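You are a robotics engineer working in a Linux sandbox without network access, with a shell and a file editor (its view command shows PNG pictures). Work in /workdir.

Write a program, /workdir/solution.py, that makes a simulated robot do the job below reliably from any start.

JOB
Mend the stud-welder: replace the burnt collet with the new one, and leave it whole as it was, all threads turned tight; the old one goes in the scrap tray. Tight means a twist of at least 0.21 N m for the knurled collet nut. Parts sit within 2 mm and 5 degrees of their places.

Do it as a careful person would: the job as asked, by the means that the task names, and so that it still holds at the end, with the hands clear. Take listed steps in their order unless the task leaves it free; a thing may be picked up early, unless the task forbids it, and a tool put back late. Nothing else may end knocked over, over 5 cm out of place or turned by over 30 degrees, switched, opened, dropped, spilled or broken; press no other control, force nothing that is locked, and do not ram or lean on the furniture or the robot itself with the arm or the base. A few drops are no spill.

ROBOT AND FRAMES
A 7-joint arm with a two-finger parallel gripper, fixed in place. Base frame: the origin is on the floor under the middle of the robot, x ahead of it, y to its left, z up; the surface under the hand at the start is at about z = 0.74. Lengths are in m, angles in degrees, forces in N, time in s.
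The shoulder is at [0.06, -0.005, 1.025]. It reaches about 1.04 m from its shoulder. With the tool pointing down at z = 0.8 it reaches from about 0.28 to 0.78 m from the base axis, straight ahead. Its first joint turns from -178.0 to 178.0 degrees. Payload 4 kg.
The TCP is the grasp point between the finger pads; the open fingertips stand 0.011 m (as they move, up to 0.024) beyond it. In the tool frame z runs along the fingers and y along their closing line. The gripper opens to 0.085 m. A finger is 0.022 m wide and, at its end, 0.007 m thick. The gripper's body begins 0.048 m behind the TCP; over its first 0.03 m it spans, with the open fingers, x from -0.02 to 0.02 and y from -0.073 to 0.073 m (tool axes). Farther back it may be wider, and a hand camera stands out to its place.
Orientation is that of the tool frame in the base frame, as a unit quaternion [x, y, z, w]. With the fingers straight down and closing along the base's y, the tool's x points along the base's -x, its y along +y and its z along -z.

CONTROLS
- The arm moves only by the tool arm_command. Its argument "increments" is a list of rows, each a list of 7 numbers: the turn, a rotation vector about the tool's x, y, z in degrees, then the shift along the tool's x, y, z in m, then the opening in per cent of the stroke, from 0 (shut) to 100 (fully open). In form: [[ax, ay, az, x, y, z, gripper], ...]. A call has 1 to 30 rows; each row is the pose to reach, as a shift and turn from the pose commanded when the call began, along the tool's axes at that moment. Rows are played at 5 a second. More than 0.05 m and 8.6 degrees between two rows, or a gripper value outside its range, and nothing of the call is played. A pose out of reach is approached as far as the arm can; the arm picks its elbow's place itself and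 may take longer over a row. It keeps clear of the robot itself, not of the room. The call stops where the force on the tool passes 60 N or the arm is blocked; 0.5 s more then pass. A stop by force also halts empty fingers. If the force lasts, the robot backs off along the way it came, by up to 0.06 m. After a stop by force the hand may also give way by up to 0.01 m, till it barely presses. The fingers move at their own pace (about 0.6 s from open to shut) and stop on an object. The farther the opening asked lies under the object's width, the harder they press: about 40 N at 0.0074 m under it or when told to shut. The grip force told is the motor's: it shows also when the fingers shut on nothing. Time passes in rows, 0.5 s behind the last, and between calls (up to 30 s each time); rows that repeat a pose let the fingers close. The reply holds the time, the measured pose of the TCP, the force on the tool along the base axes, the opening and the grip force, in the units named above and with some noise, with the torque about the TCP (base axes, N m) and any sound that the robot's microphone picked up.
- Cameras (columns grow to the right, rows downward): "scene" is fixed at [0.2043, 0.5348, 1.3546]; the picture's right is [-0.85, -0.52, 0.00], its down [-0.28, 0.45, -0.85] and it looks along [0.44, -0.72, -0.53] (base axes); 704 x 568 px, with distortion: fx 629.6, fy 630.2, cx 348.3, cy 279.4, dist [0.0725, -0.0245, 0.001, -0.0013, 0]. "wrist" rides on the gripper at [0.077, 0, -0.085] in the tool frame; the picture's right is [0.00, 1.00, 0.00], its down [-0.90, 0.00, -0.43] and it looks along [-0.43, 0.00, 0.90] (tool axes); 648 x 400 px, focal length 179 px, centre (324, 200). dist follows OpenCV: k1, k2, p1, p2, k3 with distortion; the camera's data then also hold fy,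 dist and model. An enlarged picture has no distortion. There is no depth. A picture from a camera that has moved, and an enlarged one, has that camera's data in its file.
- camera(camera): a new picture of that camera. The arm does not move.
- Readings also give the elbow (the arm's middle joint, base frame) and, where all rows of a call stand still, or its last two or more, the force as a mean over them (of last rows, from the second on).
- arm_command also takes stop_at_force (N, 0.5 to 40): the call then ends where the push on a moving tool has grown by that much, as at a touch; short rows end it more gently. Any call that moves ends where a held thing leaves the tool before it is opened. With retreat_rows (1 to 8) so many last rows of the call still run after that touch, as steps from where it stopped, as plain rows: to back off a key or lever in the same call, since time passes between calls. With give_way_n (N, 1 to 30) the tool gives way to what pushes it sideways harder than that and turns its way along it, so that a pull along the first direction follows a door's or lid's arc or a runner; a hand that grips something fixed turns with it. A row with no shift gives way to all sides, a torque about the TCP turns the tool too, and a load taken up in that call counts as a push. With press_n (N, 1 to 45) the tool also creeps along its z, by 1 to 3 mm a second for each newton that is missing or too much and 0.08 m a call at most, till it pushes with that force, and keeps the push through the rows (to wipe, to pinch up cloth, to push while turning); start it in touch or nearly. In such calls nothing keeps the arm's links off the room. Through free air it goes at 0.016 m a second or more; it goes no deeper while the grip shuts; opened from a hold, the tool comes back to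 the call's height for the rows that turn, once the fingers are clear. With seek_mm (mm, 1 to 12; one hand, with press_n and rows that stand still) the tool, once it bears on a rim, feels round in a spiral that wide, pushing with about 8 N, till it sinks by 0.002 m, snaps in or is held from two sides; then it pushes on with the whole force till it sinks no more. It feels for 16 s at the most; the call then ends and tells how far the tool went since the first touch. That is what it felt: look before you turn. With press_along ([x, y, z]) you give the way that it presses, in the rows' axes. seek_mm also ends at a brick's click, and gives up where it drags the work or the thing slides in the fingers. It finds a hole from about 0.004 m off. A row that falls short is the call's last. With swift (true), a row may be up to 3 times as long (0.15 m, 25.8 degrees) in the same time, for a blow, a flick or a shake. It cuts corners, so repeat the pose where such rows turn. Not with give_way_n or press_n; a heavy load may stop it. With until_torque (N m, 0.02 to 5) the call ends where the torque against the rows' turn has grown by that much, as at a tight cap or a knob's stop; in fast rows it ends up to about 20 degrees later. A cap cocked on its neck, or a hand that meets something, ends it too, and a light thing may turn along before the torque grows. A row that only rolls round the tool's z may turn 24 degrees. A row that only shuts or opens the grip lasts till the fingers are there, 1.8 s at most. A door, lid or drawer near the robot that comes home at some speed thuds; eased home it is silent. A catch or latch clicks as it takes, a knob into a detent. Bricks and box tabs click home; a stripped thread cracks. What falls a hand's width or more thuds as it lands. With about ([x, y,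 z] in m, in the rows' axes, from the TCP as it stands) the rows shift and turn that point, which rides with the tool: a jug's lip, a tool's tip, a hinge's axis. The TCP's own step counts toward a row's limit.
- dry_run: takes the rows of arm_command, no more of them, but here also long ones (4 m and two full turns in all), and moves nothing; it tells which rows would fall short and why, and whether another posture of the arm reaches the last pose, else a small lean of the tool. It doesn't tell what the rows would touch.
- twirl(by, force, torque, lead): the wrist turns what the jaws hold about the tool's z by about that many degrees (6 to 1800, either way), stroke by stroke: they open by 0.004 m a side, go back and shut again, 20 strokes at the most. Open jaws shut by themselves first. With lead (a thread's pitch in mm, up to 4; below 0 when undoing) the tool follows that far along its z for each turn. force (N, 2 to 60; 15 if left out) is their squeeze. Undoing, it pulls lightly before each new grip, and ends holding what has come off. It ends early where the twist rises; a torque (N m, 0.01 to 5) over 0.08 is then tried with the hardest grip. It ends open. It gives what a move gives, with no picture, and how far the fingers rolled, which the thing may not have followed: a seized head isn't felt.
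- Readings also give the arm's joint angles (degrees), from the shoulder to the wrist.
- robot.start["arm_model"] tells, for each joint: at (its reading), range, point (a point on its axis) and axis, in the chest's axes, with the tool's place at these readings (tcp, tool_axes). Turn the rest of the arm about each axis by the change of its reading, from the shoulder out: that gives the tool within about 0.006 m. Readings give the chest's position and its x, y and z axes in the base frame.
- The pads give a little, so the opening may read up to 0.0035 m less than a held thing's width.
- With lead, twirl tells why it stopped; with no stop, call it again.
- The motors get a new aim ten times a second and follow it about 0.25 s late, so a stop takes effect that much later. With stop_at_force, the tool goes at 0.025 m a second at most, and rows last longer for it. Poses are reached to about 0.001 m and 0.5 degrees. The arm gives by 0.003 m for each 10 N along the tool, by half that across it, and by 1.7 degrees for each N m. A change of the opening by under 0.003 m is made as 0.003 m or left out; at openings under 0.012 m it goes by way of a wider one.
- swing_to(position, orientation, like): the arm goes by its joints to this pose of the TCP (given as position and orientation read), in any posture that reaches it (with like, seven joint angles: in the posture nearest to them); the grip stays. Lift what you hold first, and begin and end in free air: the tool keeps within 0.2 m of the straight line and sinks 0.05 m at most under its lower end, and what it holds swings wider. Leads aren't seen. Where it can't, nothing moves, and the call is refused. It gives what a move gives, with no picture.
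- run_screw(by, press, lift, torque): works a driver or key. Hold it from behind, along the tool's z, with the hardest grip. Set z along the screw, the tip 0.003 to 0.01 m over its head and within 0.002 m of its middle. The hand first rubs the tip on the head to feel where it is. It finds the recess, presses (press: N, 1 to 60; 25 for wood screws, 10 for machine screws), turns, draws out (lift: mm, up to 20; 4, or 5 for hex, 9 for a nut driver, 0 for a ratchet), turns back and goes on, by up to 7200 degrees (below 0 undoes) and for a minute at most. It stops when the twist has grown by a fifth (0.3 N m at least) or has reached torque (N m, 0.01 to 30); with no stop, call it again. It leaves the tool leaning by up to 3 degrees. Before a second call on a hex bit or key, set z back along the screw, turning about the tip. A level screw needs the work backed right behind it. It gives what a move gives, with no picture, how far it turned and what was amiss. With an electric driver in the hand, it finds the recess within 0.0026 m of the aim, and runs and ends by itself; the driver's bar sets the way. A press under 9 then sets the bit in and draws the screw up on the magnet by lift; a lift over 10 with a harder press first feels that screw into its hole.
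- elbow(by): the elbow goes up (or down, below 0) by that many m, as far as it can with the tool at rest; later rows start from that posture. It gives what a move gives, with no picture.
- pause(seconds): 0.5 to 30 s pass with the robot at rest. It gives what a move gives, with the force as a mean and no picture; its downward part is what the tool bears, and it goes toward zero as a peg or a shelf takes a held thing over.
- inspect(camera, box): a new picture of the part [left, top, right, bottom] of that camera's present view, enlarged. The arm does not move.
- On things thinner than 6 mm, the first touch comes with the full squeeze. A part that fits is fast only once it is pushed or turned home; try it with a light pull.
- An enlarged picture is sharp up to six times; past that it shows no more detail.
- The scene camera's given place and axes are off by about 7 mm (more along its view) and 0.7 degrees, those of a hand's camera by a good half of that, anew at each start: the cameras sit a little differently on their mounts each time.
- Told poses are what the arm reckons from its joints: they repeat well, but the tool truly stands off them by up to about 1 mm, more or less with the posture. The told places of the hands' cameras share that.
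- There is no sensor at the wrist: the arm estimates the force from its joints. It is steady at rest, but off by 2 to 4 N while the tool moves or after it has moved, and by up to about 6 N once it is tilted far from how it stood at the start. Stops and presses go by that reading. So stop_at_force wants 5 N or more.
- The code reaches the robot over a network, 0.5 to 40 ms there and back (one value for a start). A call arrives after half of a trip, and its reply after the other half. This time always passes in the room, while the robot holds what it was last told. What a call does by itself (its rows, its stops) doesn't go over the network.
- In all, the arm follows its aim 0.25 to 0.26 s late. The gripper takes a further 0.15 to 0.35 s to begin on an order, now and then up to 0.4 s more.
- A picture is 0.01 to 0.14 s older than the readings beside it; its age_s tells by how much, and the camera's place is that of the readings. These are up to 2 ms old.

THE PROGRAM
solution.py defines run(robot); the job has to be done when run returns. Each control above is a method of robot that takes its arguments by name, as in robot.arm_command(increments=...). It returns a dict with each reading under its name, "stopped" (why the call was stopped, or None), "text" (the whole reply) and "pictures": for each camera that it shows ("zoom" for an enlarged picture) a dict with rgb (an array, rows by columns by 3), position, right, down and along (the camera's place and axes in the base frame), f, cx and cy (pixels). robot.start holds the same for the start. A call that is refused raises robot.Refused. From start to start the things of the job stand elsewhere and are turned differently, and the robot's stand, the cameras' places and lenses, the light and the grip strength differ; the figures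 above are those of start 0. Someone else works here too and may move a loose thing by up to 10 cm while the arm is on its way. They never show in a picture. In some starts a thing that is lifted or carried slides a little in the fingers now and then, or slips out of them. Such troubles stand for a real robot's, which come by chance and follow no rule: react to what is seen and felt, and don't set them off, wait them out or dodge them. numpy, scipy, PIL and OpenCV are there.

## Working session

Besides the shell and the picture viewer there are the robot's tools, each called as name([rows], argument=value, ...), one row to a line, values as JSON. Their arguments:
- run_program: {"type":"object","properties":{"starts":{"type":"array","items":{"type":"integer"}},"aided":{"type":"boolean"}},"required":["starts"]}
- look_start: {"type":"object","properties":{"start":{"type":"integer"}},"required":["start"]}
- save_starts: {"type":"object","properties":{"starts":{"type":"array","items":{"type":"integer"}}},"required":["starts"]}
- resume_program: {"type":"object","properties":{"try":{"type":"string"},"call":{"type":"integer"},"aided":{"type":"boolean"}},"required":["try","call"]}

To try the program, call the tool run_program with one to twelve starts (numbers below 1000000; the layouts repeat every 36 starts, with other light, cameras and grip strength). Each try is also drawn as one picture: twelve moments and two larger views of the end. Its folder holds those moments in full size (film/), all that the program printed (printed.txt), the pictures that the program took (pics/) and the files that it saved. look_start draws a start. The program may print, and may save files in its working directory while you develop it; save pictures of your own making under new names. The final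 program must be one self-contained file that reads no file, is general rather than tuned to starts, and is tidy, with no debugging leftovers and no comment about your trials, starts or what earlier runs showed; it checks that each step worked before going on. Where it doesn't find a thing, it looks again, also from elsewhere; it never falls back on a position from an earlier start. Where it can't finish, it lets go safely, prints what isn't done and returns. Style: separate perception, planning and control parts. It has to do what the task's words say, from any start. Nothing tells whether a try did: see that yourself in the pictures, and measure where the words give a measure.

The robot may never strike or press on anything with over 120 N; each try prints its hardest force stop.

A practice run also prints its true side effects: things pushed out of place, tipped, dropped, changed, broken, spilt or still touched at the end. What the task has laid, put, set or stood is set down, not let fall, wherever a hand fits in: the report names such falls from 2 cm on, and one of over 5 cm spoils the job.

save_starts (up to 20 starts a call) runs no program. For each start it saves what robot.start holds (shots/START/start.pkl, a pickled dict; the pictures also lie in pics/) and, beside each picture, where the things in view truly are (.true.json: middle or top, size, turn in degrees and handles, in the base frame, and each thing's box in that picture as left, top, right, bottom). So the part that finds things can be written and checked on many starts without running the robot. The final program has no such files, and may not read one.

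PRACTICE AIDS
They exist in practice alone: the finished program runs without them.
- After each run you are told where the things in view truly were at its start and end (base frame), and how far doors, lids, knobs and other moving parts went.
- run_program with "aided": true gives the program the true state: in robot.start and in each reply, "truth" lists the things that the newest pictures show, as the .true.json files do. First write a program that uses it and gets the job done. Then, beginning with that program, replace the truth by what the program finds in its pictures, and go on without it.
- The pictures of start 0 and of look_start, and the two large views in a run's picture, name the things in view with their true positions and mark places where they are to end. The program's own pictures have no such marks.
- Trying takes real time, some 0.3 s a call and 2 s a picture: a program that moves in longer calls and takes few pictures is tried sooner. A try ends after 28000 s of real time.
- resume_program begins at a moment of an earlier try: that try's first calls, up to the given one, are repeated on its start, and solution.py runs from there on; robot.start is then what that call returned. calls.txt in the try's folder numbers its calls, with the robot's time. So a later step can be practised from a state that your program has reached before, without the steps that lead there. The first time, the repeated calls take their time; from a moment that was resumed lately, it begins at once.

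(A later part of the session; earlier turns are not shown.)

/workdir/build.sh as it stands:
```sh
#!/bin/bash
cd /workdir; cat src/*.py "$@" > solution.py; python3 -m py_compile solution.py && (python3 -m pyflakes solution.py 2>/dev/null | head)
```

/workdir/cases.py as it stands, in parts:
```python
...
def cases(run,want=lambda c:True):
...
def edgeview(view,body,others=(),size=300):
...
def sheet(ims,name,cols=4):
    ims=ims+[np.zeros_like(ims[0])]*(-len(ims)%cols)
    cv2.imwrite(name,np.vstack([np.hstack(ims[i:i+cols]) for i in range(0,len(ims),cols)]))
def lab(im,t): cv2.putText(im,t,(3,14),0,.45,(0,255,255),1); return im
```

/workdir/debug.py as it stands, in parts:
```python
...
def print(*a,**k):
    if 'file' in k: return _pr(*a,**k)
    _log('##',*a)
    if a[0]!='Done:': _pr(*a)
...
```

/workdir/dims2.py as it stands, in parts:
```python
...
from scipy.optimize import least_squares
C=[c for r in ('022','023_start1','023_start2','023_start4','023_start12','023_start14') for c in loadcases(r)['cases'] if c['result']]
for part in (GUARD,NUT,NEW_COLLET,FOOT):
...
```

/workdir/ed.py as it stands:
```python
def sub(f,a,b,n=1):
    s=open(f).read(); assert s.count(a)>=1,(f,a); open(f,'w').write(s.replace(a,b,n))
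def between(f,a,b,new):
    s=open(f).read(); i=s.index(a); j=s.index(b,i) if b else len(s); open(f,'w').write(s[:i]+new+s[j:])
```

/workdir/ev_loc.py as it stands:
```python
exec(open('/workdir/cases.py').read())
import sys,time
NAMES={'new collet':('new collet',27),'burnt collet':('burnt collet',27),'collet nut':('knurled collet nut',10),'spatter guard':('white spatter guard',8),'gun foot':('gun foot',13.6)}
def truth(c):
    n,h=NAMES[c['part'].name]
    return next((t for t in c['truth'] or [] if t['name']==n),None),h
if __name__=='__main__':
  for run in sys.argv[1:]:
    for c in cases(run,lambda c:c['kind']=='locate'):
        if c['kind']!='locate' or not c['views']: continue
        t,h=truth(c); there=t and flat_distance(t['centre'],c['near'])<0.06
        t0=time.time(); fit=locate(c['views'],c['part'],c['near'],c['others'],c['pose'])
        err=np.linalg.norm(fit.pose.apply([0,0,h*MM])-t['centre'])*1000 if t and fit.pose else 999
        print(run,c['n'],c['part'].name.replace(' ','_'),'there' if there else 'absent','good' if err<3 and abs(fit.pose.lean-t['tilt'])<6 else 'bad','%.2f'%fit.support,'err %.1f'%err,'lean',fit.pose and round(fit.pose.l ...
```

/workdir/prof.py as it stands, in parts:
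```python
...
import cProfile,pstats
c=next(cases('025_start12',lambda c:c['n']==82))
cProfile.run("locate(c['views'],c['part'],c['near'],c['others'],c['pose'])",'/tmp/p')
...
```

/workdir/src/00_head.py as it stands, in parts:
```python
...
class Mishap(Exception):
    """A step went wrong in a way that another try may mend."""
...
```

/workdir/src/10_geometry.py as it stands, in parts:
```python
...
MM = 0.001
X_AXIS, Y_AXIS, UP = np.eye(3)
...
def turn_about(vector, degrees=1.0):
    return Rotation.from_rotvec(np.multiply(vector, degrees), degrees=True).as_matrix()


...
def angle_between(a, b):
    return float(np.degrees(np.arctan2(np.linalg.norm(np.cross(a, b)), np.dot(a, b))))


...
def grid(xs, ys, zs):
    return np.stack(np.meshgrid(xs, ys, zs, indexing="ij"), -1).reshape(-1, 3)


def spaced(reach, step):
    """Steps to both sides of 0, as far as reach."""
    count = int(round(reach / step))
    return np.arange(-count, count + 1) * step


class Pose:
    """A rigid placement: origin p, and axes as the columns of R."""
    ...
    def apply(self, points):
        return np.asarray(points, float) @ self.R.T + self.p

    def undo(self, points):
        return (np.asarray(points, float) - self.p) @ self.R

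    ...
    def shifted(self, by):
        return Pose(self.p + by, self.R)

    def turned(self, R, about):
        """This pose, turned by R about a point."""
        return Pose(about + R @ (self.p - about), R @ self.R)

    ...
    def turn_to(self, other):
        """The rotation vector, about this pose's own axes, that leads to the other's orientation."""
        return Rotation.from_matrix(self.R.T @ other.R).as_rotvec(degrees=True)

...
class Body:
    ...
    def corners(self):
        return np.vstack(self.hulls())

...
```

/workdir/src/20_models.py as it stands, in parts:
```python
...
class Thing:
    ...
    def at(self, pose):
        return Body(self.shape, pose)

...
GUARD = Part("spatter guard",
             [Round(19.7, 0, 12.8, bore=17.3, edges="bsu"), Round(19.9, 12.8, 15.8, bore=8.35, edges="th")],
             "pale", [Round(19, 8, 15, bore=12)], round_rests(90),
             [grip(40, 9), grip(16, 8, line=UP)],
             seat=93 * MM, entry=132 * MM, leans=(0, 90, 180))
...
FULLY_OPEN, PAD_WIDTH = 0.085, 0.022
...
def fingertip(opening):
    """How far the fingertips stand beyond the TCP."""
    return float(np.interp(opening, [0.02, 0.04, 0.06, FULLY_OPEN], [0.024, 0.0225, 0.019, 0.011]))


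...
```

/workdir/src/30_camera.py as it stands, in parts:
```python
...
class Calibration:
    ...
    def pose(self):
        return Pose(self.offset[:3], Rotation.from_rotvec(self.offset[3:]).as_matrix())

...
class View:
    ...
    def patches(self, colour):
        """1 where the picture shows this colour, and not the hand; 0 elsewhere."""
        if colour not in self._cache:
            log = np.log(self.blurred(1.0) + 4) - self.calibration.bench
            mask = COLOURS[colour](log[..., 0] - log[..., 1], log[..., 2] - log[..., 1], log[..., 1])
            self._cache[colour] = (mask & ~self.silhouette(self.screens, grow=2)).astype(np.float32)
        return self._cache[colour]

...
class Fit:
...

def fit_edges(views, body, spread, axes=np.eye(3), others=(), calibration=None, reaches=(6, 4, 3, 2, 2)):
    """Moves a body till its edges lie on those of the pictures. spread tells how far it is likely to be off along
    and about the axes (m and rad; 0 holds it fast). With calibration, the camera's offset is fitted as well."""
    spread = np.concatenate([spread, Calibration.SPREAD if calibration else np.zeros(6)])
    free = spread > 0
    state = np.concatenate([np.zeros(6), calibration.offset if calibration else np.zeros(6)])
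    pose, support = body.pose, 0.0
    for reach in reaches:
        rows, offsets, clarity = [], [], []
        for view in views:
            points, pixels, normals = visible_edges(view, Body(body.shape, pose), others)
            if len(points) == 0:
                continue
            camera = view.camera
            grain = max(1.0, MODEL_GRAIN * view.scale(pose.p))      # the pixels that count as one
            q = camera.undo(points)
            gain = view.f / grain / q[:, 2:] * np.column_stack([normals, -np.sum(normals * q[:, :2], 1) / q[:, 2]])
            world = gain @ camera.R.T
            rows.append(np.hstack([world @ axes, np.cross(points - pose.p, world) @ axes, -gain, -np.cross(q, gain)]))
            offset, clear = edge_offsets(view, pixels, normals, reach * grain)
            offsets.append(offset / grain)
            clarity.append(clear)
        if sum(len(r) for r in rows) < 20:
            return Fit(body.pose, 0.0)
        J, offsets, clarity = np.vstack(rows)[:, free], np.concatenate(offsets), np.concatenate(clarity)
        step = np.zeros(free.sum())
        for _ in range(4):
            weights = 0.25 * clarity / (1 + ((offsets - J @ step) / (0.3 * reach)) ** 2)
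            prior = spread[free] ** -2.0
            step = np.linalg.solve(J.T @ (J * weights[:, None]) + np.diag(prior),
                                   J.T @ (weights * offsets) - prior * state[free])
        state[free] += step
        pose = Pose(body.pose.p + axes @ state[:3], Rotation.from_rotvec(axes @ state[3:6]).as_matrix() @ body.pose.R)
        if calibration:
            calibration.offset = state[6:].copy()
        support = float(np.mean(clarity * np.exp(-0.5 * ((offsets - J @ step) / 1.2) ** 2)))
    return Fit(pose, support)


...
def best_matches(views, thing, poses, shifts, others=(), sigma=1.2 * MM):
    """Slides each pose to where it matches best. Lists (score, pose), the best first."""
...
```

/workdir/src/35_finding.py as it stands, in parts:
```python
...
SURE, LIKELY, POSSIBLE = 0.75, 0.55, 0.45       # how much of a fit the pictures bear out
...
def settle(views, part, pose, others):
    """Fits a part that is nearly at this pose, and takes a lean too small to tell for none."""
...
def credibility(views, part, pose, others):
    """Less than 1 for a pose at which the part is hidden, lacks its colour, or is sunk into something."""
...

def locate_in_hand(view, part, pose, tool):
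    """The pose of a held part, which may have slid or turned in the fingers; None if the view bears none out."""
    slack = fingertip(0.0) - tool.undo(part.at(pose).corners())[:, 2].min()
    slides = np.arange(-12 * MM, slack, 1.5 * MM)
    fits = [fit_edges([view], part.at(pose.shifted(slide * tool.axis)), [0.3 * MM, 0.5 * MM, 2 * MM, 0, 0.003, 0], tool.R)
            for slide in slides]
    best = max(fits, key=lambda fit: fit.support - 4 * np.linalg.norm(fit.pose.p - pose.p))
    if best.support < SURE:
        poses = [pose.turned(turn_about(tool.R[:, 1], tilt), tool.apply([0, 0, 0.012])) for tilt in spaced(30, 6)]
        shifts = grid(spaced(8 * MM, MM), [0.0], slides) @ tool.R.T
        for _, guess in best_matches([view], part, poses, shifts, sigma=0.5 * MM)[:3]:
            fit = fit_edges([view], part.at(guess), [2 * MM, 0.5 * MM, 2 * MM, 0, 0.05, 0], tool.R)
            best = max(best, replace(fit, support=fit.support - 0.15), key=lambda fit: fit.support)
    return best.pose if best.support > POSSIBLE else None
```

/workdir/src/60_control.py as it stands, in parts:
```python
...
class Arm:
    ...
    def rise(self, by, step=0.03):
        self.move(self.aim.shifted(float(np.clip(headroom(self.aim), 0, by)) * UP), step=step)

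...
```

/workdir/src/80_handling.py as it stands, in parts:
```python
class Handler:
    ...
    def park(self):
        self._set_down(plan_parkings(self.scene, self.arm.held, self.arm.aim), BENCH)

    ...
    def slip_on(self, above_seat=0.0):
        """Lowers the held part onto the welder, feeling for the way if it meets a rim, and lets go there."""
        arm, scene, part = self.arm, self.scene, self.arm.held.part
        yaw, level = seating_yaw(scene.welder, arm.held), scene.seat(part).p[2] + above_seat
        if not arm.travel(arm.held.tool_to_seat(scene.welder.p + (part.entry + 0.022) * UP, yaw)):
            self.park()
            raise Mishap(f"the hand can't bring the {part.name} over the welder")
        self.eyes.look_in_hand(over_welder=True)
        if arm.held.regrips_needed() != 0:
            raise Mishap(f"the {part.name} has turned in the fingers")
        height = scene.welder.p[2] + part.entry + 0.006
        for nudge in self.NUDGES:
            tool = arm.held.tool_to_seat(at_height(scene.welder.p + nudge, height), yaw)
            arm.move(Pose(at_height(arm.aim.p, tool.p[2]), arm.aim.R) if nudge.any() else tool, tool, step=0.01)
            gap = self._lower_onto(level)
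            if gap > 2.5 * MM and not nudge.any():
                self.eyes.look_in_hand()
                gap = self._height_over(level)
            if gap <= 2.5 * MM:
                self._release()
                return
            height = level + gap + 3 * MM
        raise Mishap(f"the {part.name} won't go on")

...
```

```bash
cd /workdir && rm -f v/* && cat > /tmp/s.py <<'E'
exec(open('/workdir/ev_loc.py').read().split("if __name__")[0])
ims=[]
for run,n in (('025_start12',742),('025_start12',797),('025_start3',805),('025_start3',557),('025_start3',787),('026_start4',200),('023_start2',161),('023_start1',131)):
    for c in cases(run,lambda c:c['kind']=='hand' and c['n']==n):
        v=c['views'][0]; r=locate_in_hand(v,c['part'],c['pose'],c['tool']); t,h=truth(c)
        sup=lambda p:fit_edges([v],c['part'].at(p),[1e-6]*6,reaches=(2,)).support
        ims.append(lab(edgeview(v,c['part'].at(c['pose']),size=330),f'{run} {n} prior %.2f'%sup(c['pose'])))
        ims.append(lab(edgeview(v,c['part'].at(r),size=330),'new %.2f'%sup(r)))
        print(run,n,(r.p-c['pose'].p)@c['tool'].R*1000,c['pose'].turn_to(r),'true',(t['centre']-c['pose'].apply([0,0,h*MM]))@c['tool'].R*1000,t['tilt'],c['pose'].lean,r.lean)
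sheet(ims,'/workdir/v/a.png')
E
python3 /tmp/s.py
```

```text
025_start12 742 [-9.05 -0.08  8.  ] [-0.02  2.72  0.  ] true [0.4  0.38 0.19] 96 97.14287819494517 99.86425569864959
025_start12 797 [-1.19  0.41 10.12] [ 0.03 -6.88  0.  ] true [-0.66 -0.04 -0.65] 1 0.04448693289209747 6.921315008788057
025_start3 805 [-0.07 -0.41 -4.44] [ 0.   -0.05  0.  ] true [ 0.21 -0.32  0.04] 5 0.15796813176978733 0.16555541395808598
025_start3 557 [-0.29  0.09  8.14] [ 0.13 -7.13 -0.  ] true [-0.79  0.15  0.79] 2 0.3185633609552313 6.975596159068621
025_start3 787 [2.12 0.05 5.06] [-0.08 -6.16  0.  ] true [ 0.57  0.17 -1.48] 1 0.05670774356115372 6.205177695280619
026_start4 200 [-3.85 -0.04 10.03] [-0.13 -0.03 -0.  ] true [-0.55 -0.65  5.39] 2 0.10142657410309622 0.21157036172378518
023_start2 161 [ 0.05  0.09 -2.11] [ 0.04 -0.   -0.  ] true [-0.31 -0.36  0.59] 1 0.413360701916217 0.40790511358857795
023_start1 131 [-1.66  0.08  1.67] [-0.44  0.   -0.  ] true [0.01 0.53 0.3 ] 0 2.847519111571349e-17 0.43645031712465854
```

View /workdir/v/a.png

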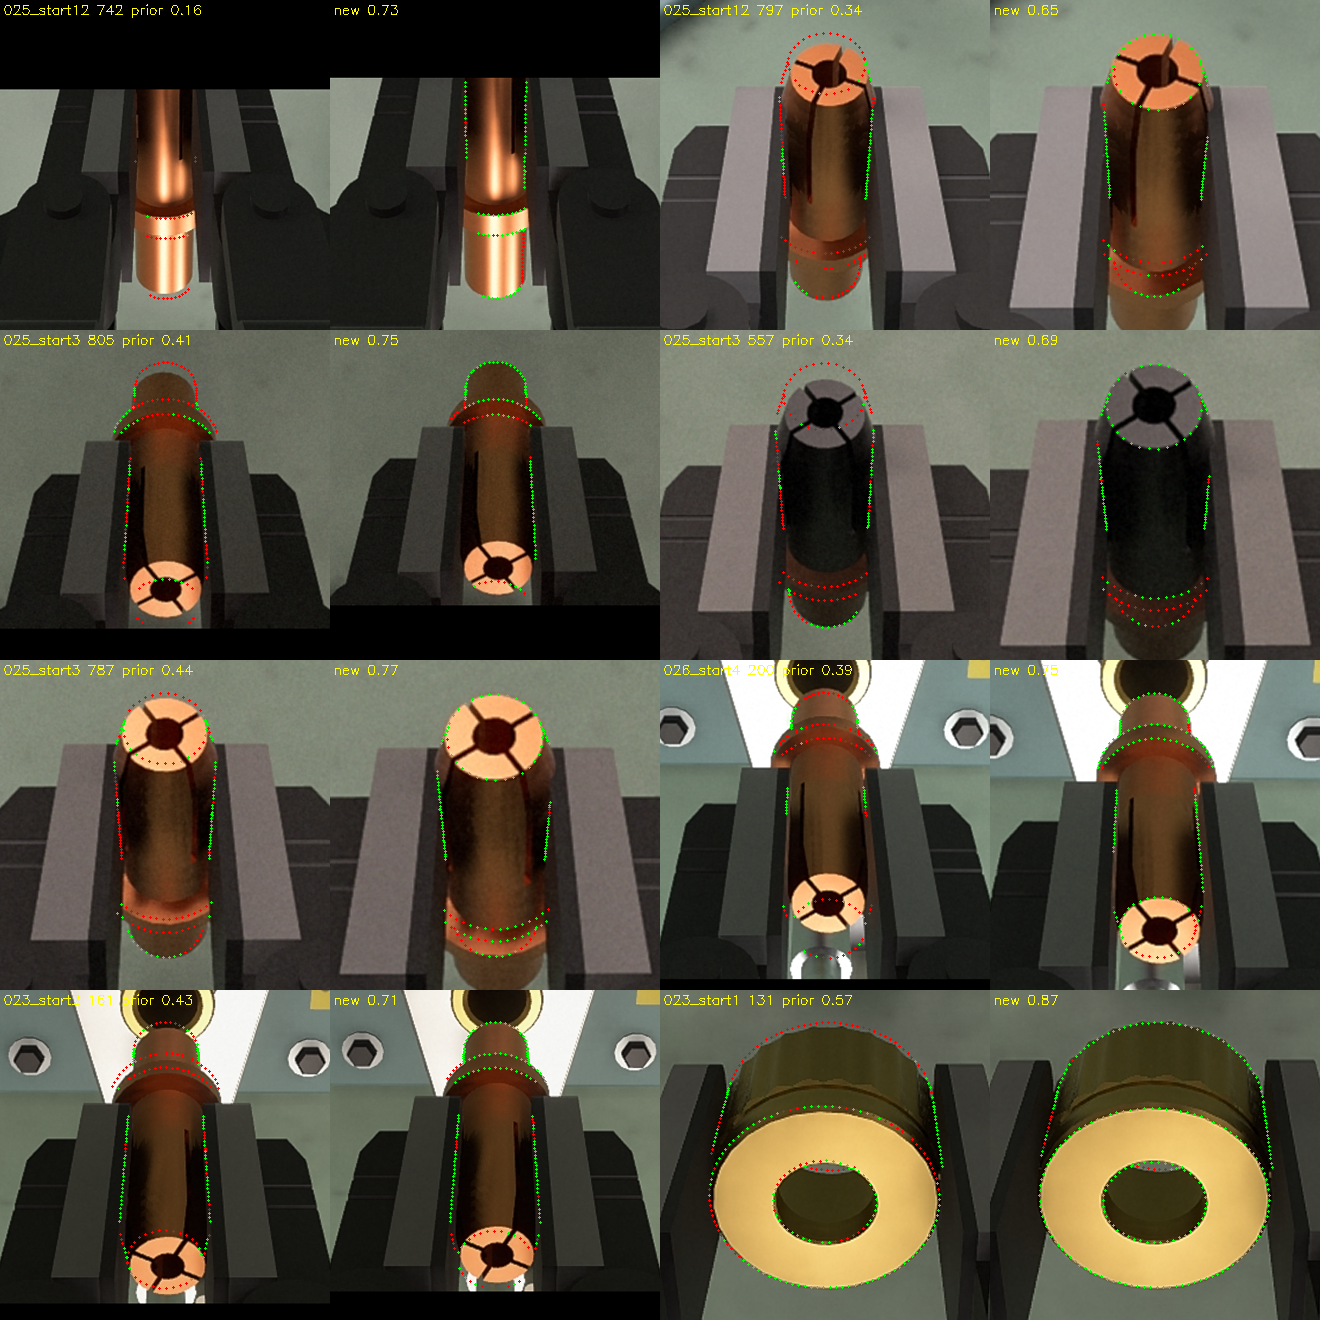

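```bash
cd /workdir && cat > /tmp/e4.py <<'E'
exec(open('/workdir/ed.py').read())
F='src/35_finding.py'
between(F,'def locate_in_hand',None,'''def locate_in_hand(view, part, pose, tool):
    """The pose of a held part; None if the view bears none out. One view hardly tells depth, so a slide along the
    fingers and a turn between the pads are believed more readily than a slide across them."""
    pads = tool.apply([0, 0, fingertip(0.0) - PAD_WIDTH / 2])
    slides = np.arange(-12 * MM, fingertip(0.0) - tool.undo(part.at(pose).corners())[:, 2].min(), 1.5 * MM)

    def fitted(guess):
        spread = [0.2 * MM, 0.5 * MM, 2 * MM, 0, 0.02, 0]
        fit = fit_edges([view], part.at(guess), spread, tool.R, pivot=pads, reaches=(5, 3, 2, 2))
        across, _, along = abs(tool.undo(fit.pose.apply(pose.undo(pads))) - tool.undo(pads))
        return Fit(fit.pose, fit.support - 40 * across - 4 * along - angle_between(fit.pose.axis, pose.axis) / 300)

    guesses = [pose.shifted(slide * tool.axis) for slide in slides]
    best = max(map(fitted, guesses), key=lambda fit: fit.support)
    if best.support < SURE:
        poses = [pose.turned(turn_about(tool.R[:, 1], tilt), pads) for tilt in spaced(30, 3)]
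        for reach in (0, 4 * MM):
            matches = best_matches([view], part, poses, grid(spaced(reach, MM), [0.0], slides) @ tool.R.T, sigma=0.5 * MM)
            best = max(best, *(fitted(guess) for _, guess in matches[:5]), key=lambda fit: fit.support)
    return best.pose if best.support > POSSIBLE else None

''')
F='src/30_camera.py'
between(F,'def fit_edges','    spread = np.concatenate','''def fit_edges(views, body, spread, axes=np.eye(3), others=(), pivot=None, calibration=None, reaches=(6, 4, 3, 2, 2)):
    """Moves a body till its edges lie on those of the pictures. spread tells how far it is likely to be off along
    the axes and about them through the pivot (m and rad; 0 holds it fast). With calibration, the camera's offset
    is fitted as well."""
    pivot = body.pose.p if pivot is None else pivot
''')
sub(F,'''            rows.append(np.hstack([world @ axes, np.cross(points - pose.p, world) @ axes, -gain, -np.cross(q, gain)]))''',
'''            moment = np.cross(points - pivot - axes @ state[:3], world)
            rows.append(np.hstack([world @ axes, moment @ axes, -gain, -np.cross(q, gain)]))''')
sub(F,'''        pose = Pose(body.pose.p + axes @ state[:3], Rotation.from_rotvec(axes @ state[3:6]).as_matrix() @ body.pose.R)''',
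'''        pose = body.pose.turned(turn_about(np.degrees(axes @ state[3:6])), pivot).shifted(axes @ state[:3])''')
E
python3 /tmp/e4.py; cat > ev_hand.py <<'E'
exec(open('/workdir/ev_loc.py').read().split("if __name__")[0])
import glob
E=[]
for run in sorted(r for p in sys.argv[1:] for r in glob.glob(f'/workdir/runs/{p}*')):
    run=run.split('/')[-1]
    for c in cases(run,lambda c:c['kind']=='hand'):
        t,h=truth(c); t0=time.time()
        r=locate_in_hand(c['views'][0],c['part'],c['pose'],c['tool'])
        e=lambda p: np.linalg.norm(p.apply([0,0,h*MM])-t['centre'])*1000 if p and t else -1
        E.append(e(r))
        if r is None or e(r)>1.8 or t and abs(r.lean-t['tilt'])>2: print(run,c['n'],c['part'].name,'prior %.1f old %.1f new %.1f'%(e(c['pose']),e(c['result']),e(r)),'lean %.1f ->'%c['pose'].lean,r and round(r.lean,1),t and t['tilt'],'%.1fs'%(time.time()-t0),flush=True)
print(len(E),np.percentile(E,[50,90,97]))
E
OMP_NUM_THREADS=1 python3 ev_hand.py 023 025 026
```

```text
023_start1 131 collet nut prior 0.6 old 2.5 new 2.4 lean 0.0 -> 0.4 0 0.3s
023_start1 184 collet nut prior 1.8 old 2.2 new 2.1 lean 0.4 -> 0.7 0 0.1s
023_start1 187 collet nut prior 2.1 old 2.2 new 2.1 lean 0.1 -> 1.0 0 0.1s
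023_start1 234 spatter guard prior 0.9 old 1.2 new 1.8 lean 0.2 -> 0.6 0 0.3s
023_start12 175 new collet prior 10.3 old 1.5 new 2.8 lean 0.3 -> 0.6 1 0.3s
023_start12 242 spatter guard prior 0.8 old 1.0 new 0.7 lean 0.2 -> 2.3 0 0.3s
023_start2 161 new collet prior 0.8 old 2.2 new 2.0 lean 0.4 -> 0.8 1 0.4s
025_start12 742 new collet prior 0.6 old 1.3 new 2.0 lean 97.1 -> 96.2 96 0.3s
025_start12 844 new collet prior 2.9 old 2.9 new 2.9 lean 97.1 -> 99.3 99 0.2s
025_start12 861 new collet prior 2.2 old 2.6 new 2.5 lean 97.1 -> 96.2 95 0.2s
025_start12 881 new collet prior 1.6 old 2.4 new 3.1 lean 0.2 -> 2.0 1 0.3s
025_start15 475 spatter guard prior 1.3 old 2.0 new 4.4 lean 0.2 -> 3.1 0 0.4s
025_start3 595 burnt collet prior 0.6 old 0.6 new 0.8 lean 96.8 -> 99.3 97 0.3s
025_start3 749 new collet prior 3.3 old 2.7 new 3.1 lean 0.1 -> 7.6 2 0.3s
025_start3 787 new collet prior 1.6 old 4.1 new 2.7 lean 0.1 -> 6.6 1 0.3s
025_start3 805 new collet prior 0.4 old 0.7 new 4.6 lean 0.2 -> 0.2 5 0.4s
026_start4 203 new collet prior 7.0 old 0.9 new 5.0 lean 0.1 -> 2.3 2 0.3s
111 [1.   2.09 3.14]
```

```bash
cd /workdir && cat > /tmp/e5.py <<'E'
exec(open('/workdir/ed.py').read())
F='src/35_finding.py'
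between(F,'    guesses = [pose.shifted(slide',None,'''    guesses = [pose.shifted(slide * tool.axis) for slide in slides]
    turned = [pose.turned(turn_about(tool.R[:, 1], tilt), pads) for tilt in spaced(30, 3)]
    for reach in (0, 4 * MM):
        matches = best_matches([view], part, turned, grid(spaced(reach, MM), [0.0], slides) @ tool.R.T, sigma=0.5 * MM)
        guesses += [guess for _, guess in matches[:5]]
    best = max(map(fitted, guesses), key=lambda fit: fit.support)
    return best.pose if best.support > POSSIBLE else None

''')
sub(F,'pose.axis) / 300','pose.axis) / 120')
F='src/80_handling.py'
sub(F,'''        raise Mishap(f"the {part.name} won't go on")''','''        arm.rise(scene.welder.p[2] + part.entry + 0.02 - level - gap, step=5 * MM)
        self.park()
        raise Mishap(f"the {part.name} won't go on")''')
E
python3 /tmp/e5.py;OMP_NUM_THREADS=1 python3 ev_hand.py 023 025 026
```

```text
023_start1 131 collet nut prior 0.6 old 2.5 new 2.4 lean 0.0 -> 0.4 0 0.3s
023_start1 184 collet nut prior 1.8 old 2.2 new 2.1 lean 0.4 -> 0.7 0 0.3s
023_start1 187 collet nut prior 2.1 old 2.2 new 2.1 lean 0.1 -> 1.0 0 0.3s
023_start12 175 new collet prior 10.3 old 1.5 new 2.8 lean 0.3 -> 0.6 1 0.3s
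023_start2 161 new collet prior 0.8 old 2.2 new 2.0 lean 0.4 -> 0.8 1 0.4s
023_start4 132 collet nut prior 0.6 old 1.5 new 1.9 lean 0.1 -> 0.1 0 0.3s
025_start12 742 new collet prior 0.6 old 1.3 new 2.0 lean 97.1 -> 96.2 96 0.3s
025_start12 844 new collet prior 2.9 old 2.9 new 2.9 lean 97.1 -> 99.3 99 0.3s
025_start12 861 new collet prior 2.2 old 2.6 new 2.5 lean 97.1 -> 96.2 95 0.3s
025_start12 881 new collet prior 1.6 old 2.4 new 3.1 lean 0.2 -> 2.0 1 0.3s
025_start3 749 new collet prior 3.3 old 2.7 new 3.1 lean 0.1 -> 7.6 2 0.3s
025_start3 787 new collet prior 1.6 old 4.1 new 2.7 lean 0.1 -> 6.6 1 0.3s
025_start3 805 new collet prior 0.4 old 0.7 new 4.6 lean 0.2 -> 0.2 5 0.4s
026_start4 203 new collet prior 7.0 old 0.9 new 5.0 lean 0.1 -> 2.3 2 0.3s
111 [1.02 1.98 3.05]
```

```bash
cd /workdir && cat > /tmp/e6.py <<'E'
exec(open('/workdir/ed.py').read())
F='src/35_finding.py'
sub(F,'''        return Fit(fit.pose, fit.support - 40 * across - 4 * along - angle_between(fit.pose.axis, pose.axis) / 120)''',
'''        doubt = min(150 * across, 0.25) + 4 * along + min(angle_between(fit.pose.axis, pose.axis) / 100, 0.12)
        return Fit(fit.pose, fit.support - doubt)''')
E
python3 /tmp/e6.py;OMP_NUM_THREADS=1 python3 ev_hand.py 023 025 026; ./build.sh debug.py
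```

```text
023_start1 184 collet nut prior 1.8 old 2.2 new 2.1 lean 0.4 -> 0.7 0 0.3s
023_start1 187 collet nut prior 2.1 old 2.2 new 2.1 lean 0.1 -> 1.0 0 0.3s
023_start2 161 new collet prior 0.8 old 2.2 new 2.0 lean 0.4 -> 0.8 1 0.4s
025_start12 608 burnt collet prior 0.8 old 0.7 new 2.0 lean 0.3 -> 1.6 1 0.3s
025_start12 742 new collet prior 0.6 old 1.3 new 2.0 lean 97.1 -> 96.2 96 0.3s
025_start12 844 new collet prior 2.9 old 2.9 new 3.0 lean 97.1 -> 99.2 99 0.3s
025_start12 861 new collet prior 2.2 old 2.6 new 2.6 lean 97.1 -> 96.3 95 0.3s
025_start12 881 new collet prior 1.6 old 2.4 new 3.4 lean 0.2 -> 2.5 1 0.3s
025_start3 557 burnt collet prior 1.1 old 4.4 new 4.1 lean 0.3 -> 13.0 2 0.3s
025_start3 705 new collet prior 0.9 old 2.4 new 2.0 lean 0.1 -> 1.7 1 0.3s
025_start3 749 new collet prior 3.3 old 2.7 new 3.0 lean 0.1 -> 7.9 2 0.3s
025_start3 805 new collet prior 0.4 old 0.7 new 4.6 lean 0.2 -> 0.2 5 0.4s
026_start4 203 new collet prior 7.0 old 0.9 new 5.0 lean 0.1 -> 2.3 2 0.3s
111 [1.01 1.98 3.3 ]
```

run_program(starts=[1,40,41,42,44,45], aided=true)

```text
start 1: the program ran to its end; ended at 698 s after 349 calls; force stops 0; side effects: none; picture: runs/027_start1/film.png
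truly, at the start (base frame, m): new collet middle [0.543, -0.02, 0.767], turned 128.0 degrees; white spatter guard middle [0.64, -0.28, 0.841], turned -90.0 degrees; gun foot middle [0.64, -0.28, 0.876], turned -90.0 degrees; scrap top [0.64, 0.11, 0.744], turned -90.0 degrees
truly, at the end (base frame, m): new collet middle [0.64, -0.281, 0.845], turned 128.0 degrees; white spatter guard middle [0.64, -0.28, 0.841], turned -83.0 degrees; gun foot middle [0.64, -0.28, 0.876], turned -90.0 degrees; burnt collet middle [0.641, 0.111, 0.771], turned -126.0 degrees; scrap top [0.64, 0.11, 0.744], turned -90.0 degrees
Trying again, as the collet nut slipped out of the fingers

start 40: the program ran to its end; ended at 1637 s after 887 calls; force stops 0; side effects: none; picture: runs/027_start40/film.png
truly, at the start (base frame, m): new collet middle [0.572, 0.003, 0.767], turned -33.0 degrees; white spatter guard middle [0.64, -0.08, 0.841], turned -90.0 degrees; knurled collet nut middle [0.64, -0.08, 0.835], turned -90.0 degrees; gun foot middle [0.64, -0.08, 0.876], turned -90.0 degrees; scrap top [0.64, 0.31, 0.744], turned -90.0 degrees
truly, at the end (base frame, m): new collet middle [0.64, -0.081, 0.845], turned -138.0 degrees; white spatter guard middle [0.64, -0.08, 0.841], turned -98.0 degrees; knurled collet nut middle [0.64, -0.08, 0.835], turned 115.0 degrees; gun foot middle [0.581, -0.3, 0.754], turned -90.0 degrees; burnt collet middle [0.641, 0.309, 0.771], turned -91.0 degrees; scrap top [0.64, 0.31, 0.744], turned -90.0 degrees
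Trying again, as the collet nut is no longer where it was
Trying again, as the spatter guard doesn't sit in its place
Trying again, as the spatter guard is no longer where it was
Trying again, as the spatter guard is nowhere to be seen
Trying again, as the spatter guard is nowhere to be seen
Trying again, as the hand can't get at the spatter guard
Stopping, as one step failed again and again. Not done: fit the spatter guard; fit the gun foot

start 41: the program ran to its end; ended at 639 s after 316 calls; force stops 0; side effects: none; picture: runs/027_start41/film.png
truly, at the start (base frame, m): new collet middle [0.618, 0.054, 0.767], turned -129.0 degrees; white spatter guard middle [0.59, -0.08, 0.841], turned -90.0 degrees; gun foot middle [0.59, -0.08, 0.876], turned -90.0 degrees; burnt collet middle [0.59, -0.08, 0.845], turned -90.0 degrees; scrap top [0.59, 0.31, 0.744], turned -90.0 degrees; scrap tray middle [0.59, 0.31, 0.752], turned -90.0 degrees
truly, at the end (base frame, m): new collet middle [0.59, -0.08, 0.845], turned -160.0 degrees; white spatter guard middle [0.59, -0.08, 0.841], turned -90.0 degrees; gun foot middle [0.59, -0.08, 0.876], turned -90.0 degrees

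start 42: the program ran to its end; ended at 791 s after 408 calls; force stops 0; side effects: none; picture: runs/027_start42/film.png
truly, at the start (base frame, m): new collet middle [0.47, -0.014, 0.767], turned -144.0 degrees; white spatter guard middle [0.59, -0.13, 0.841], turned -90.0 degrees; knurled collet nut middle [0.59, -0.13, 0.835], turned -90.0 degrees; gun foot middle [0.59, -0.13, 0.876], turned -90.0 degrees; scrap top [0.59, 0.26, 0.744], turned -90.0 degrees
truly, at the end (base frame, m): new collet middle [0.59, -0.13, 0.845], turned -16.0 degrees; white spatter guard middle [0.59, -0.13, 0.841], turned -90.0 degrees; knurled collet nut middle [0.59, -0.13, 0.835], turned 25.0 degrees; gun foot middle [0.59, -0.13, 0.876], turned -90.0 degrees; burnt collet middle [0.592, 0.256, 0.752], turned -134.0 degrees; scrap top [0.59, 0.26, 0.744], turned -90.0 degrees
Trying again, as the burnt collet slipped out of the fingers
Trying again, as the new collet slipped out of the fingers

start 44: the program ran to its end; ended at 667 s after 335 calls; force stops 0; side effects: none; picture: runs/027_start44/film.png
truly, at the start (base frame, m): new collet middle [0.648, 0.055, 0.767], turned 69.0 degrees; white spatter guard middle [0.59, -0.13, 0.841], turned -90.0 degrees; gun foot middle [0.59, -0.13, 0.876], turned -90.0 degrees; scrap top [0.59, 0.26, 0.744], turned -90.0 degrees; scrap tray middle [0.59, 0.26, 0.752], turned -90.0 degrees
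truly, at the end (base frame, m): new collet middle [0.59, -0.131, 0.845], turned -56.0 degrees; white spatter guard middle [0.591, -0.13, 0.841], turned -90.0 degrees; gun foot middle [0.59, -0.13, 0.876], turned -90.0 degrees; burnt collet middle [0.59, 0.26, 0.771], turned -94.0 degrees; scrap top [0.59, 0.26, 0.744], turned -90.0 degrees

start 45: the program ran to its end; ended at 664 s after 326 calls; force stops 0; side effects: none; picture: runs/027_start45/film.png
truly, at the start (base frame, m): new collet middle [0.47, -0.12, 0.767], turned 175.0 degrees; white spatter guard middle [0.64, -0.13, 0.841], turned -90.0 degrees; knurled collet nut middle [0.64, -0.13, 0.835], turned -90.0 degrees; gun foot middle [0.64, -0.13, 0.876], turned -90.0 degrees; scrap top [0.64, 0.26, 0.744], turned -90.0 degrees
truly, at the end (base frame, m): new collet middle [0.64, -0.13, 0.845], turned -155.0 degrees; white spatter guard middle [0.64, -0.13, 0.841], turned -75.0 degrees; knurled collet nut middle [0.64, -0.13, 0.835], turned 172.0 degrees; gun foot middle [0.64, -0.13, 0.876], turned -90.0 degrees; burnt collet middle [0.641, 0.26, 0.771], turned -96.0 degrees; scrap top [0.64, 0.26, 0.744], turned -90.0 degrees
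```

```bash
cd /workdir && grep -v twirl runs/027_start40/log.txt | sed -n '/Done: screw the collet nut on/,$p' | cut -c1-200 | head -60; grep -h "locate burnt" runs/027*/log.txt | cut -c1-120 | head -20
```

```text
[286  594] ## Done: screw the collet nut on tight
[292  602] locate spatter guard 2v near [ 480.2 -180.1  752. ] -> sup 0.88 [ 480.  -180.2  740.3] lean 0.0 yaw 0.1 err [-0.  -0.2  0.3] tilt 0 
[292  602] grasp spatter guard grip 0 [ 480.  -180.2  763.8] angles [-89.9   0.    0. ] posture [457.6   0.   33.1 -67.3] open 60
[296  609] locate_again spatter guard moved [-0.2  0.2  0. ] err [-0.2  0.   0.3] tilt 0 [0.77] 
[301  618] locate_in_hand spatter guard slid [-0.1  0.3  0.1] turned [ 0.4  0.  -0. ] err [-0.5 -0.4 -0.2] tilt 0 max 0.65 of 29 
[301  618] look_in_hand welder [639.5 -80.5 740. ] lean 0.0 yaw 0.1 [0.88] 
[303  625] _lower_onto gap -0.3 F [-1.4, -0.6, -0.2] off [-0.2 -0.2  0. ] 
[304  626] _release [639.7 -80.4 856.5] angles [-89.7  -0.2   0.1] posture [600.8   0.3  61.9 -82.5] 
[311  632] locate spatter guard 2v near [639.3 -80.7 844.2] -> sup 0.76 [618.7 -62.2 809.5] lean 95.4 yaw -124.7 err [-13.6  16.  -32.3] tilt 0 (1.4s)
[311  632] ## Trying again, as the spatter guard doesn't sit in its place
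[318  641] locate spatter guard 2v near [629.8 -64.8 808.4] -> sup 0.67 [638.2 -53.1 785.9] lean 94.4 yaw 94.8 err [ -9.6  28.7 -55.7] tilt 0 (1.1s)
[321  645] locate spatter guard 3v near [627.  -50.6 785. ] -> sup 0.44 [638.7 -42.1 790.8] lean 91.9 yaw 14.6 err [  6.5  39.7 -50.4] tilt 0 (2.2s)
[328  655] locate spatter guard 2v near [639.5 -80.5 844.5] -> sup 0.38 [ 615.1 -100.7  800.8] lean 89.8 yaw 116.3 err [-17.8 -17.  -40.1] tilt 0 (1.6s)
[337  666] locate spatter guard 2v near [701.5 -76.6 751.5] -> sup 0.66 [657.3 -51.2 805.4] lean 78.2 yaw -51.8 err [  9.7  27.  -33.9] tilt 0 (1.9s)
[340  670] locate spatter guard 3v near [646.3 -53.7 807.8] -> sup 0.45 [631.4 -59.3 786.9] lean 94.2 yaw -55.0 err [-13.7  26.8 -54.7] tilt 0 (2.1s)
[344  681]    dry row 10, 11, 12, 13, 14, 15, 16, 17 (row 10: joint 4 at its end (1 is at the shoulder); short by 0.01 m and 2.0 degrees; another posture of the arm rea
[345  681]    dry row 11, 12, 13, 14, 15, 16, 17, 18 (row 11: joint 4 at its end (1 is at the shoulder); short by 0.01 m and 2.0 degrees; another posture of the arm rea
[346  681]    dry row 11, 12, 13, 14, 17, 18, 19 (row 11: joint 4 at its end (1 is at the shoulder); short by 0.025 m and 4.0 degrees; another posture of the arm reache
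[347  681]    dry row 11, 12, 13, 14, 17, 18, 19 (row 11: joint 4 at its end (1 is at the shoulder); short by 0.024 m and 4.0 degrees; another posture of the arm reache
[348  681]    dry row 10, 11, 12, 13, 14, 15, 16, 17 (row 10: joint 4 at its end (1 is at the shoulder); short by 0.025 m and 4.0 degrees; another posture of the arm re
[349  681]    dry row 11, 12, 13, 14, 15, 16, 17, 18 (row 11: joint 4 at its end (1 is at the shoulder); short by 0.025 m and 4.0 degrees; another posture of the arm re
[350  681]    dry row 11, 12, 13 (row 11: joint 4 at its end (1 is at the shoulder); short by 0.011 m and 2.0 degrees; another posture of the arm reaches the last pose)
[351  681]    dry row 12, 13, 14 (row 12: joint 4 at its end (1 is at the shoulder); short by 0.01 m and 2.0 degrees; another posture of the arm reaches the last pose)
[354  690] locate spatter guard 2v near [ 893.5 -207.3  751.5] -> sup 0.50 [ 900.2 -215.3  765.4] lean 80.3 yaw -46.0 err [ 260.6 -127.4  -74.2] tilt 0 (2.9s)
[357  699] locate spatter guard 3v near [ 900.8 -204.   767.4] -> sup 0.54 [ 898.3 -215.3  765.6] lean 80.3 yaw 91.6 err [ 258.7 -127.4  -74.1] tilt 0 (4.0s)
[360  705] locate spatter guard 4v near [ 898.9 -204.   767.5] -> sup 0.35 [ 886.2 -207.4  769.2] lean 84.7 yaw 176.1 err [ 245.3 -119.5  -71. ] tilt 0 (5.3s)
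[366  720] locate spatter guard 2v near [702.5 279.1 751.5] -> sup 0.00 None  
[372  727] locate spatter guard 2v near [604.9 355.7 751.5] -> sup 0.00 None  
[381  745] locate spatter guard 2v near [636.7 346.3 751.5] -> sup 0.00 None  
[391  766]    roll estimate off by -45 [32.3, 26.6, 57.7, 134.4, -38.3, 37.1, -86.0]
[394  770] locate spatter guard 2v near [292.1 -92.6 751.5] -> sup 0.75 [289.  -86.2 881.9] lean 86.3 yaw -179.8 err [-359.    -6.2   41.4] tilt 0 (1.5s)
[394  770] grasp spatter guard grip 0 [281.6 -86.2 893.9] angles [ 0.4  8.  -0. ] posture [327.7   3.2  48.1  15.1] open 60
[399  783] locate_again spatter guard moved None  [0.13] 
[399  783] ## Trying again, as the spatter guard is no longer where it was
[411  803] locate spatter guard 2v near [592.9 158.  751.5] -> sup 0.48 [596.2 132.1 775.6] lean 111.4 yaw 180.0 err [-36.4 212.1 -68.3] tilt 0 (2.7s)
[416  815] locate spatter guard 3v near [606.9 132.1 771.4] -> sup 0.36 [589.7 137.9 759.9] lean 84.7 yaw -0.0 err [-42.4 217.9 -80.4] tilt 0 (3.8s)
[426  834] locate spatter guard 2v near [ 210.2 -102.8  751.5] -> sup 0.00 None  
[436  852] locate spatter guard 2v near [246.4 -52.1 751.5] -> sup 0.00 None  
[443  862] locate spatter guard 2v near [248.7  17.5 751.5] -> sup 0.00 None  
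[450  874] locate spatter guard 2v near [583.9  64.  751.5] -> sup 0.44 [595.5  90.7 777.6] lean 108.1 yaw -180.0 err [-36.9 170.8 -65.9] tilt 0 (2.9s)
[456  889] locate spatter guard 2v near [ 789.3 -127.2  751.5] -> sup 0.35 [ 852.  -115.3  806.5] lean 118.8 yaw -0.8 err [205.1 -33.6 -38.4] tilt 0 (2.5s)
[467  912] locate spatter guard 2v near [639.5 -80.5 810. ] -> sup 0.66 [633.9 -65.4 789.8] lean 90.9 yaw 81.1 err [-13.9  16.4 -51.3] tilt 0 (1.3s)
[470  917] locate spatter guard 3v near [622.7 -62.8 789.6] -> sup 0.60 [639.4 -41.3 791. ] lean 90.8 yaw 73.6 err [ -8.3  40.5 -50.1] tilt 0 (1.9s)
[474  926] locate spatter guard 4v near [628.2 -38.7 790.9] -> sup 0.00 None  
[487  952] locate spatter guard 2v near [285.3  25.7 751.5] -> sup 0.00 None  
[495  964] locate spatter guard 2v near [ 202.  -162.9  751.5] -> sup 0.04 [ 181.7 -217.9  762.8] lean 98.7 yaw 47.7 err [-466.2 -137.5  -79.4] tilt 0 (2.3s)
[502  981] locate spatter guard 2v near [697.  -72.  751.5] -> sup 0.36 [648.7 -73.4 779.3] lean 87.0 yaw -165.2 err [ 16.5   8.4 -61.3] tilt 0 
[508  993] locate spatter guard 2v near [642.3 345.8 751.5] -> sup 0.00 None  
[519 1016] locate spatter guard 2v near [710.5   4.  751.5] -> sup 0.00 None  
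[537 1052] locate spatter guard 2v near [ 695.5 -113.7  751.5] -> sup 0.00 None  
[546 1070] locate spatter guard 2v near [230.4 189.3 751.5] -> sup 0.00 None  
[553 1085] locate spatter guard 2v near [ 697.7 -205.2  751.5] -> sup 0.00 None  
[561 1098] locate spatter guard 2v near [632.6 299.4 751.5] -> sup 0.00 None  
[572 1117] locate spatter guard 2v near [658.2 306.7 751.5] -> sup 0.00 None  
[581 1133] locate spatter guard 2v near [227.8 140.8 751.5] -> sup 0.39 [203.6 172.  760.6] lean 93.5 yaw 141.8 err [-430.8  257.6  -80.9] tilt 0 (2.7s)
[587 1148] locate spatter guard 2v near [643.4 324.6 751.5] -> sup 0.00 None  
[587 1148] ## Trying again, as the spatter guard is nowhere to be seen
[599 1171] locate spatter guard 2v near [228.5 -59.4 751.5] -> sup 0.27 [ 166.7 -107.9  757.4] lean 90.8 yaw 167.9 err [-465.4  -29.2  -83.7] tilt 0 (2.6s)
[605 1182] locate spatter guard 2v near [229.9   4.  751.5] -> sup 0.00 None  
[613 1196] locate spatter guard 2v near [582.7  63.6 751.5] -> sup 0.57 [630.9  91.2 773.3] lean 85.8 yaw -180.0 err [-17.1 171.2 -67.1] tilt 0 (2.9s)
[197  355] locate burnt collet 2v near [640.3 112.1 781.3] -> sup 0.81 [640.3 111.5 744.2] lean 0.0 yaw -18.7 err [-0.7 
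[173  308] locate burnt collet 2v near [640.9 309.3 781.5] -> sup 0.85 [640.5 308.9 744.2] lean 0.0 yaw -1.4 err [-0.5 -
[171  305] locate burnt collet 2v near [589.4 310.  781.3] -> sup 0.92 [589.8 309.8 744.1] lean 0.0 yaw 0.8 err [-0.2 -0
[168  294] locate burnt collet 2v near [626.8 168.2 777. ] -> sup 0.84 [605.9 158.6 751.1] lean 97.6 yaw 140.1 err [-0.3
[177  305] locate burnt collet 2v near [639.9 172.4 746.2] -> sup 0.68 [606.  158.6 752.2] lean 97.5 yaw 139.9 err [-0.2
[182  317] locate burnt collet 3v near [640.  172.3 747.3] -> sup 0.68 [606.  158.6 752.2] lean 96.7 yaw 136.8 err [-0.1
[185  323] locate burnt collet 4v near [640.2 172.2 747.9] -> sup 0.68 [606.  158.6 752.4] lean 96.8 yaw 137.5 err [-0.1
[208  358] locate burnt collet 2v near [596.4 249.2 751. ] -> sup 0.73 [574.3 276.8 755.7] lean 96.9 yaw 67.8 err [-0.1 
[213  370] locate burnt collet 3v near [598.5 249.1 751.3] -> sup 0.71 [574.3 276.8 755.8] lean 96.8 yaw -165.3 err [-0.
[216  376] locate burnt collet 4v near [598.5 249.2 751.4] -> sup 0.71 [574.3 276.8 755.9] lean 97.1 yaw 68.6 err [-0.  
[169  301] locate burnt collet 2v near [589.8 260.3 780.8] -> sup 0.85 [589.5 259.9 744.2] lean 0.0 yaw -3.7 err [-0.5 -
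[168  303] locate burnt collet 2v near [641.3 261.  781.2] -> sup 0.88 [641.  260.6 744.8] lean 0.0 yaw -5.1 err [-0.   
```

```bash
cd /workdir && rm -f v/* && cat > /tmp/s.py <<'E'
exec(open('/workdir/ev_loc.py').read().split("if __name__")[0])
ims=[]
for run,n in (('027_start40',311),('027_start40',328),('027_start40',394)):
    for c in cases(run,lambda c:c['kind']=='locate' and c['n']==n):
        tp=c['welder'].shifted(GUARD.seat*UP)
        for v in c['views']:
            for p in (tp if n<390 else c['result'],c['result']): ims.append(lab(edgeview(v,c['part'].at(p),c['others'],size=330),f'{n}'))
        f=fit_edges(c['views'],GUARD.at(tp),[2*MM]*3+[0,0,0],others=c['others']); print(f.support,credibility(c['views'],GUARD,f.pose,c['others']), settle(c['views'],GUARD,tp,c['others']).support, c['views'][0].calibration.bench)
        if n==311:
            for i,v in enumerate(c['views']): cv2.imwrite(f'/workdir/v/b{i}.png',np.hstack([v.rgb[:,:,::-1],np.dstack([v.patches('pale')*255]*3)]).astype('u1'))
sheet(ims,'/workdir/v/a.png')
E
python3 /tmp/s.py
```

```text
0.7399946555560392 1.0 0.7387793993937487 [4.89 4.98 4.86]
0.8997735353628065 1.0 0.899935382503681 [4.89 4.98 4.86]
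0.0 0.5 0.0 [4.89 4.98 4.86]
```

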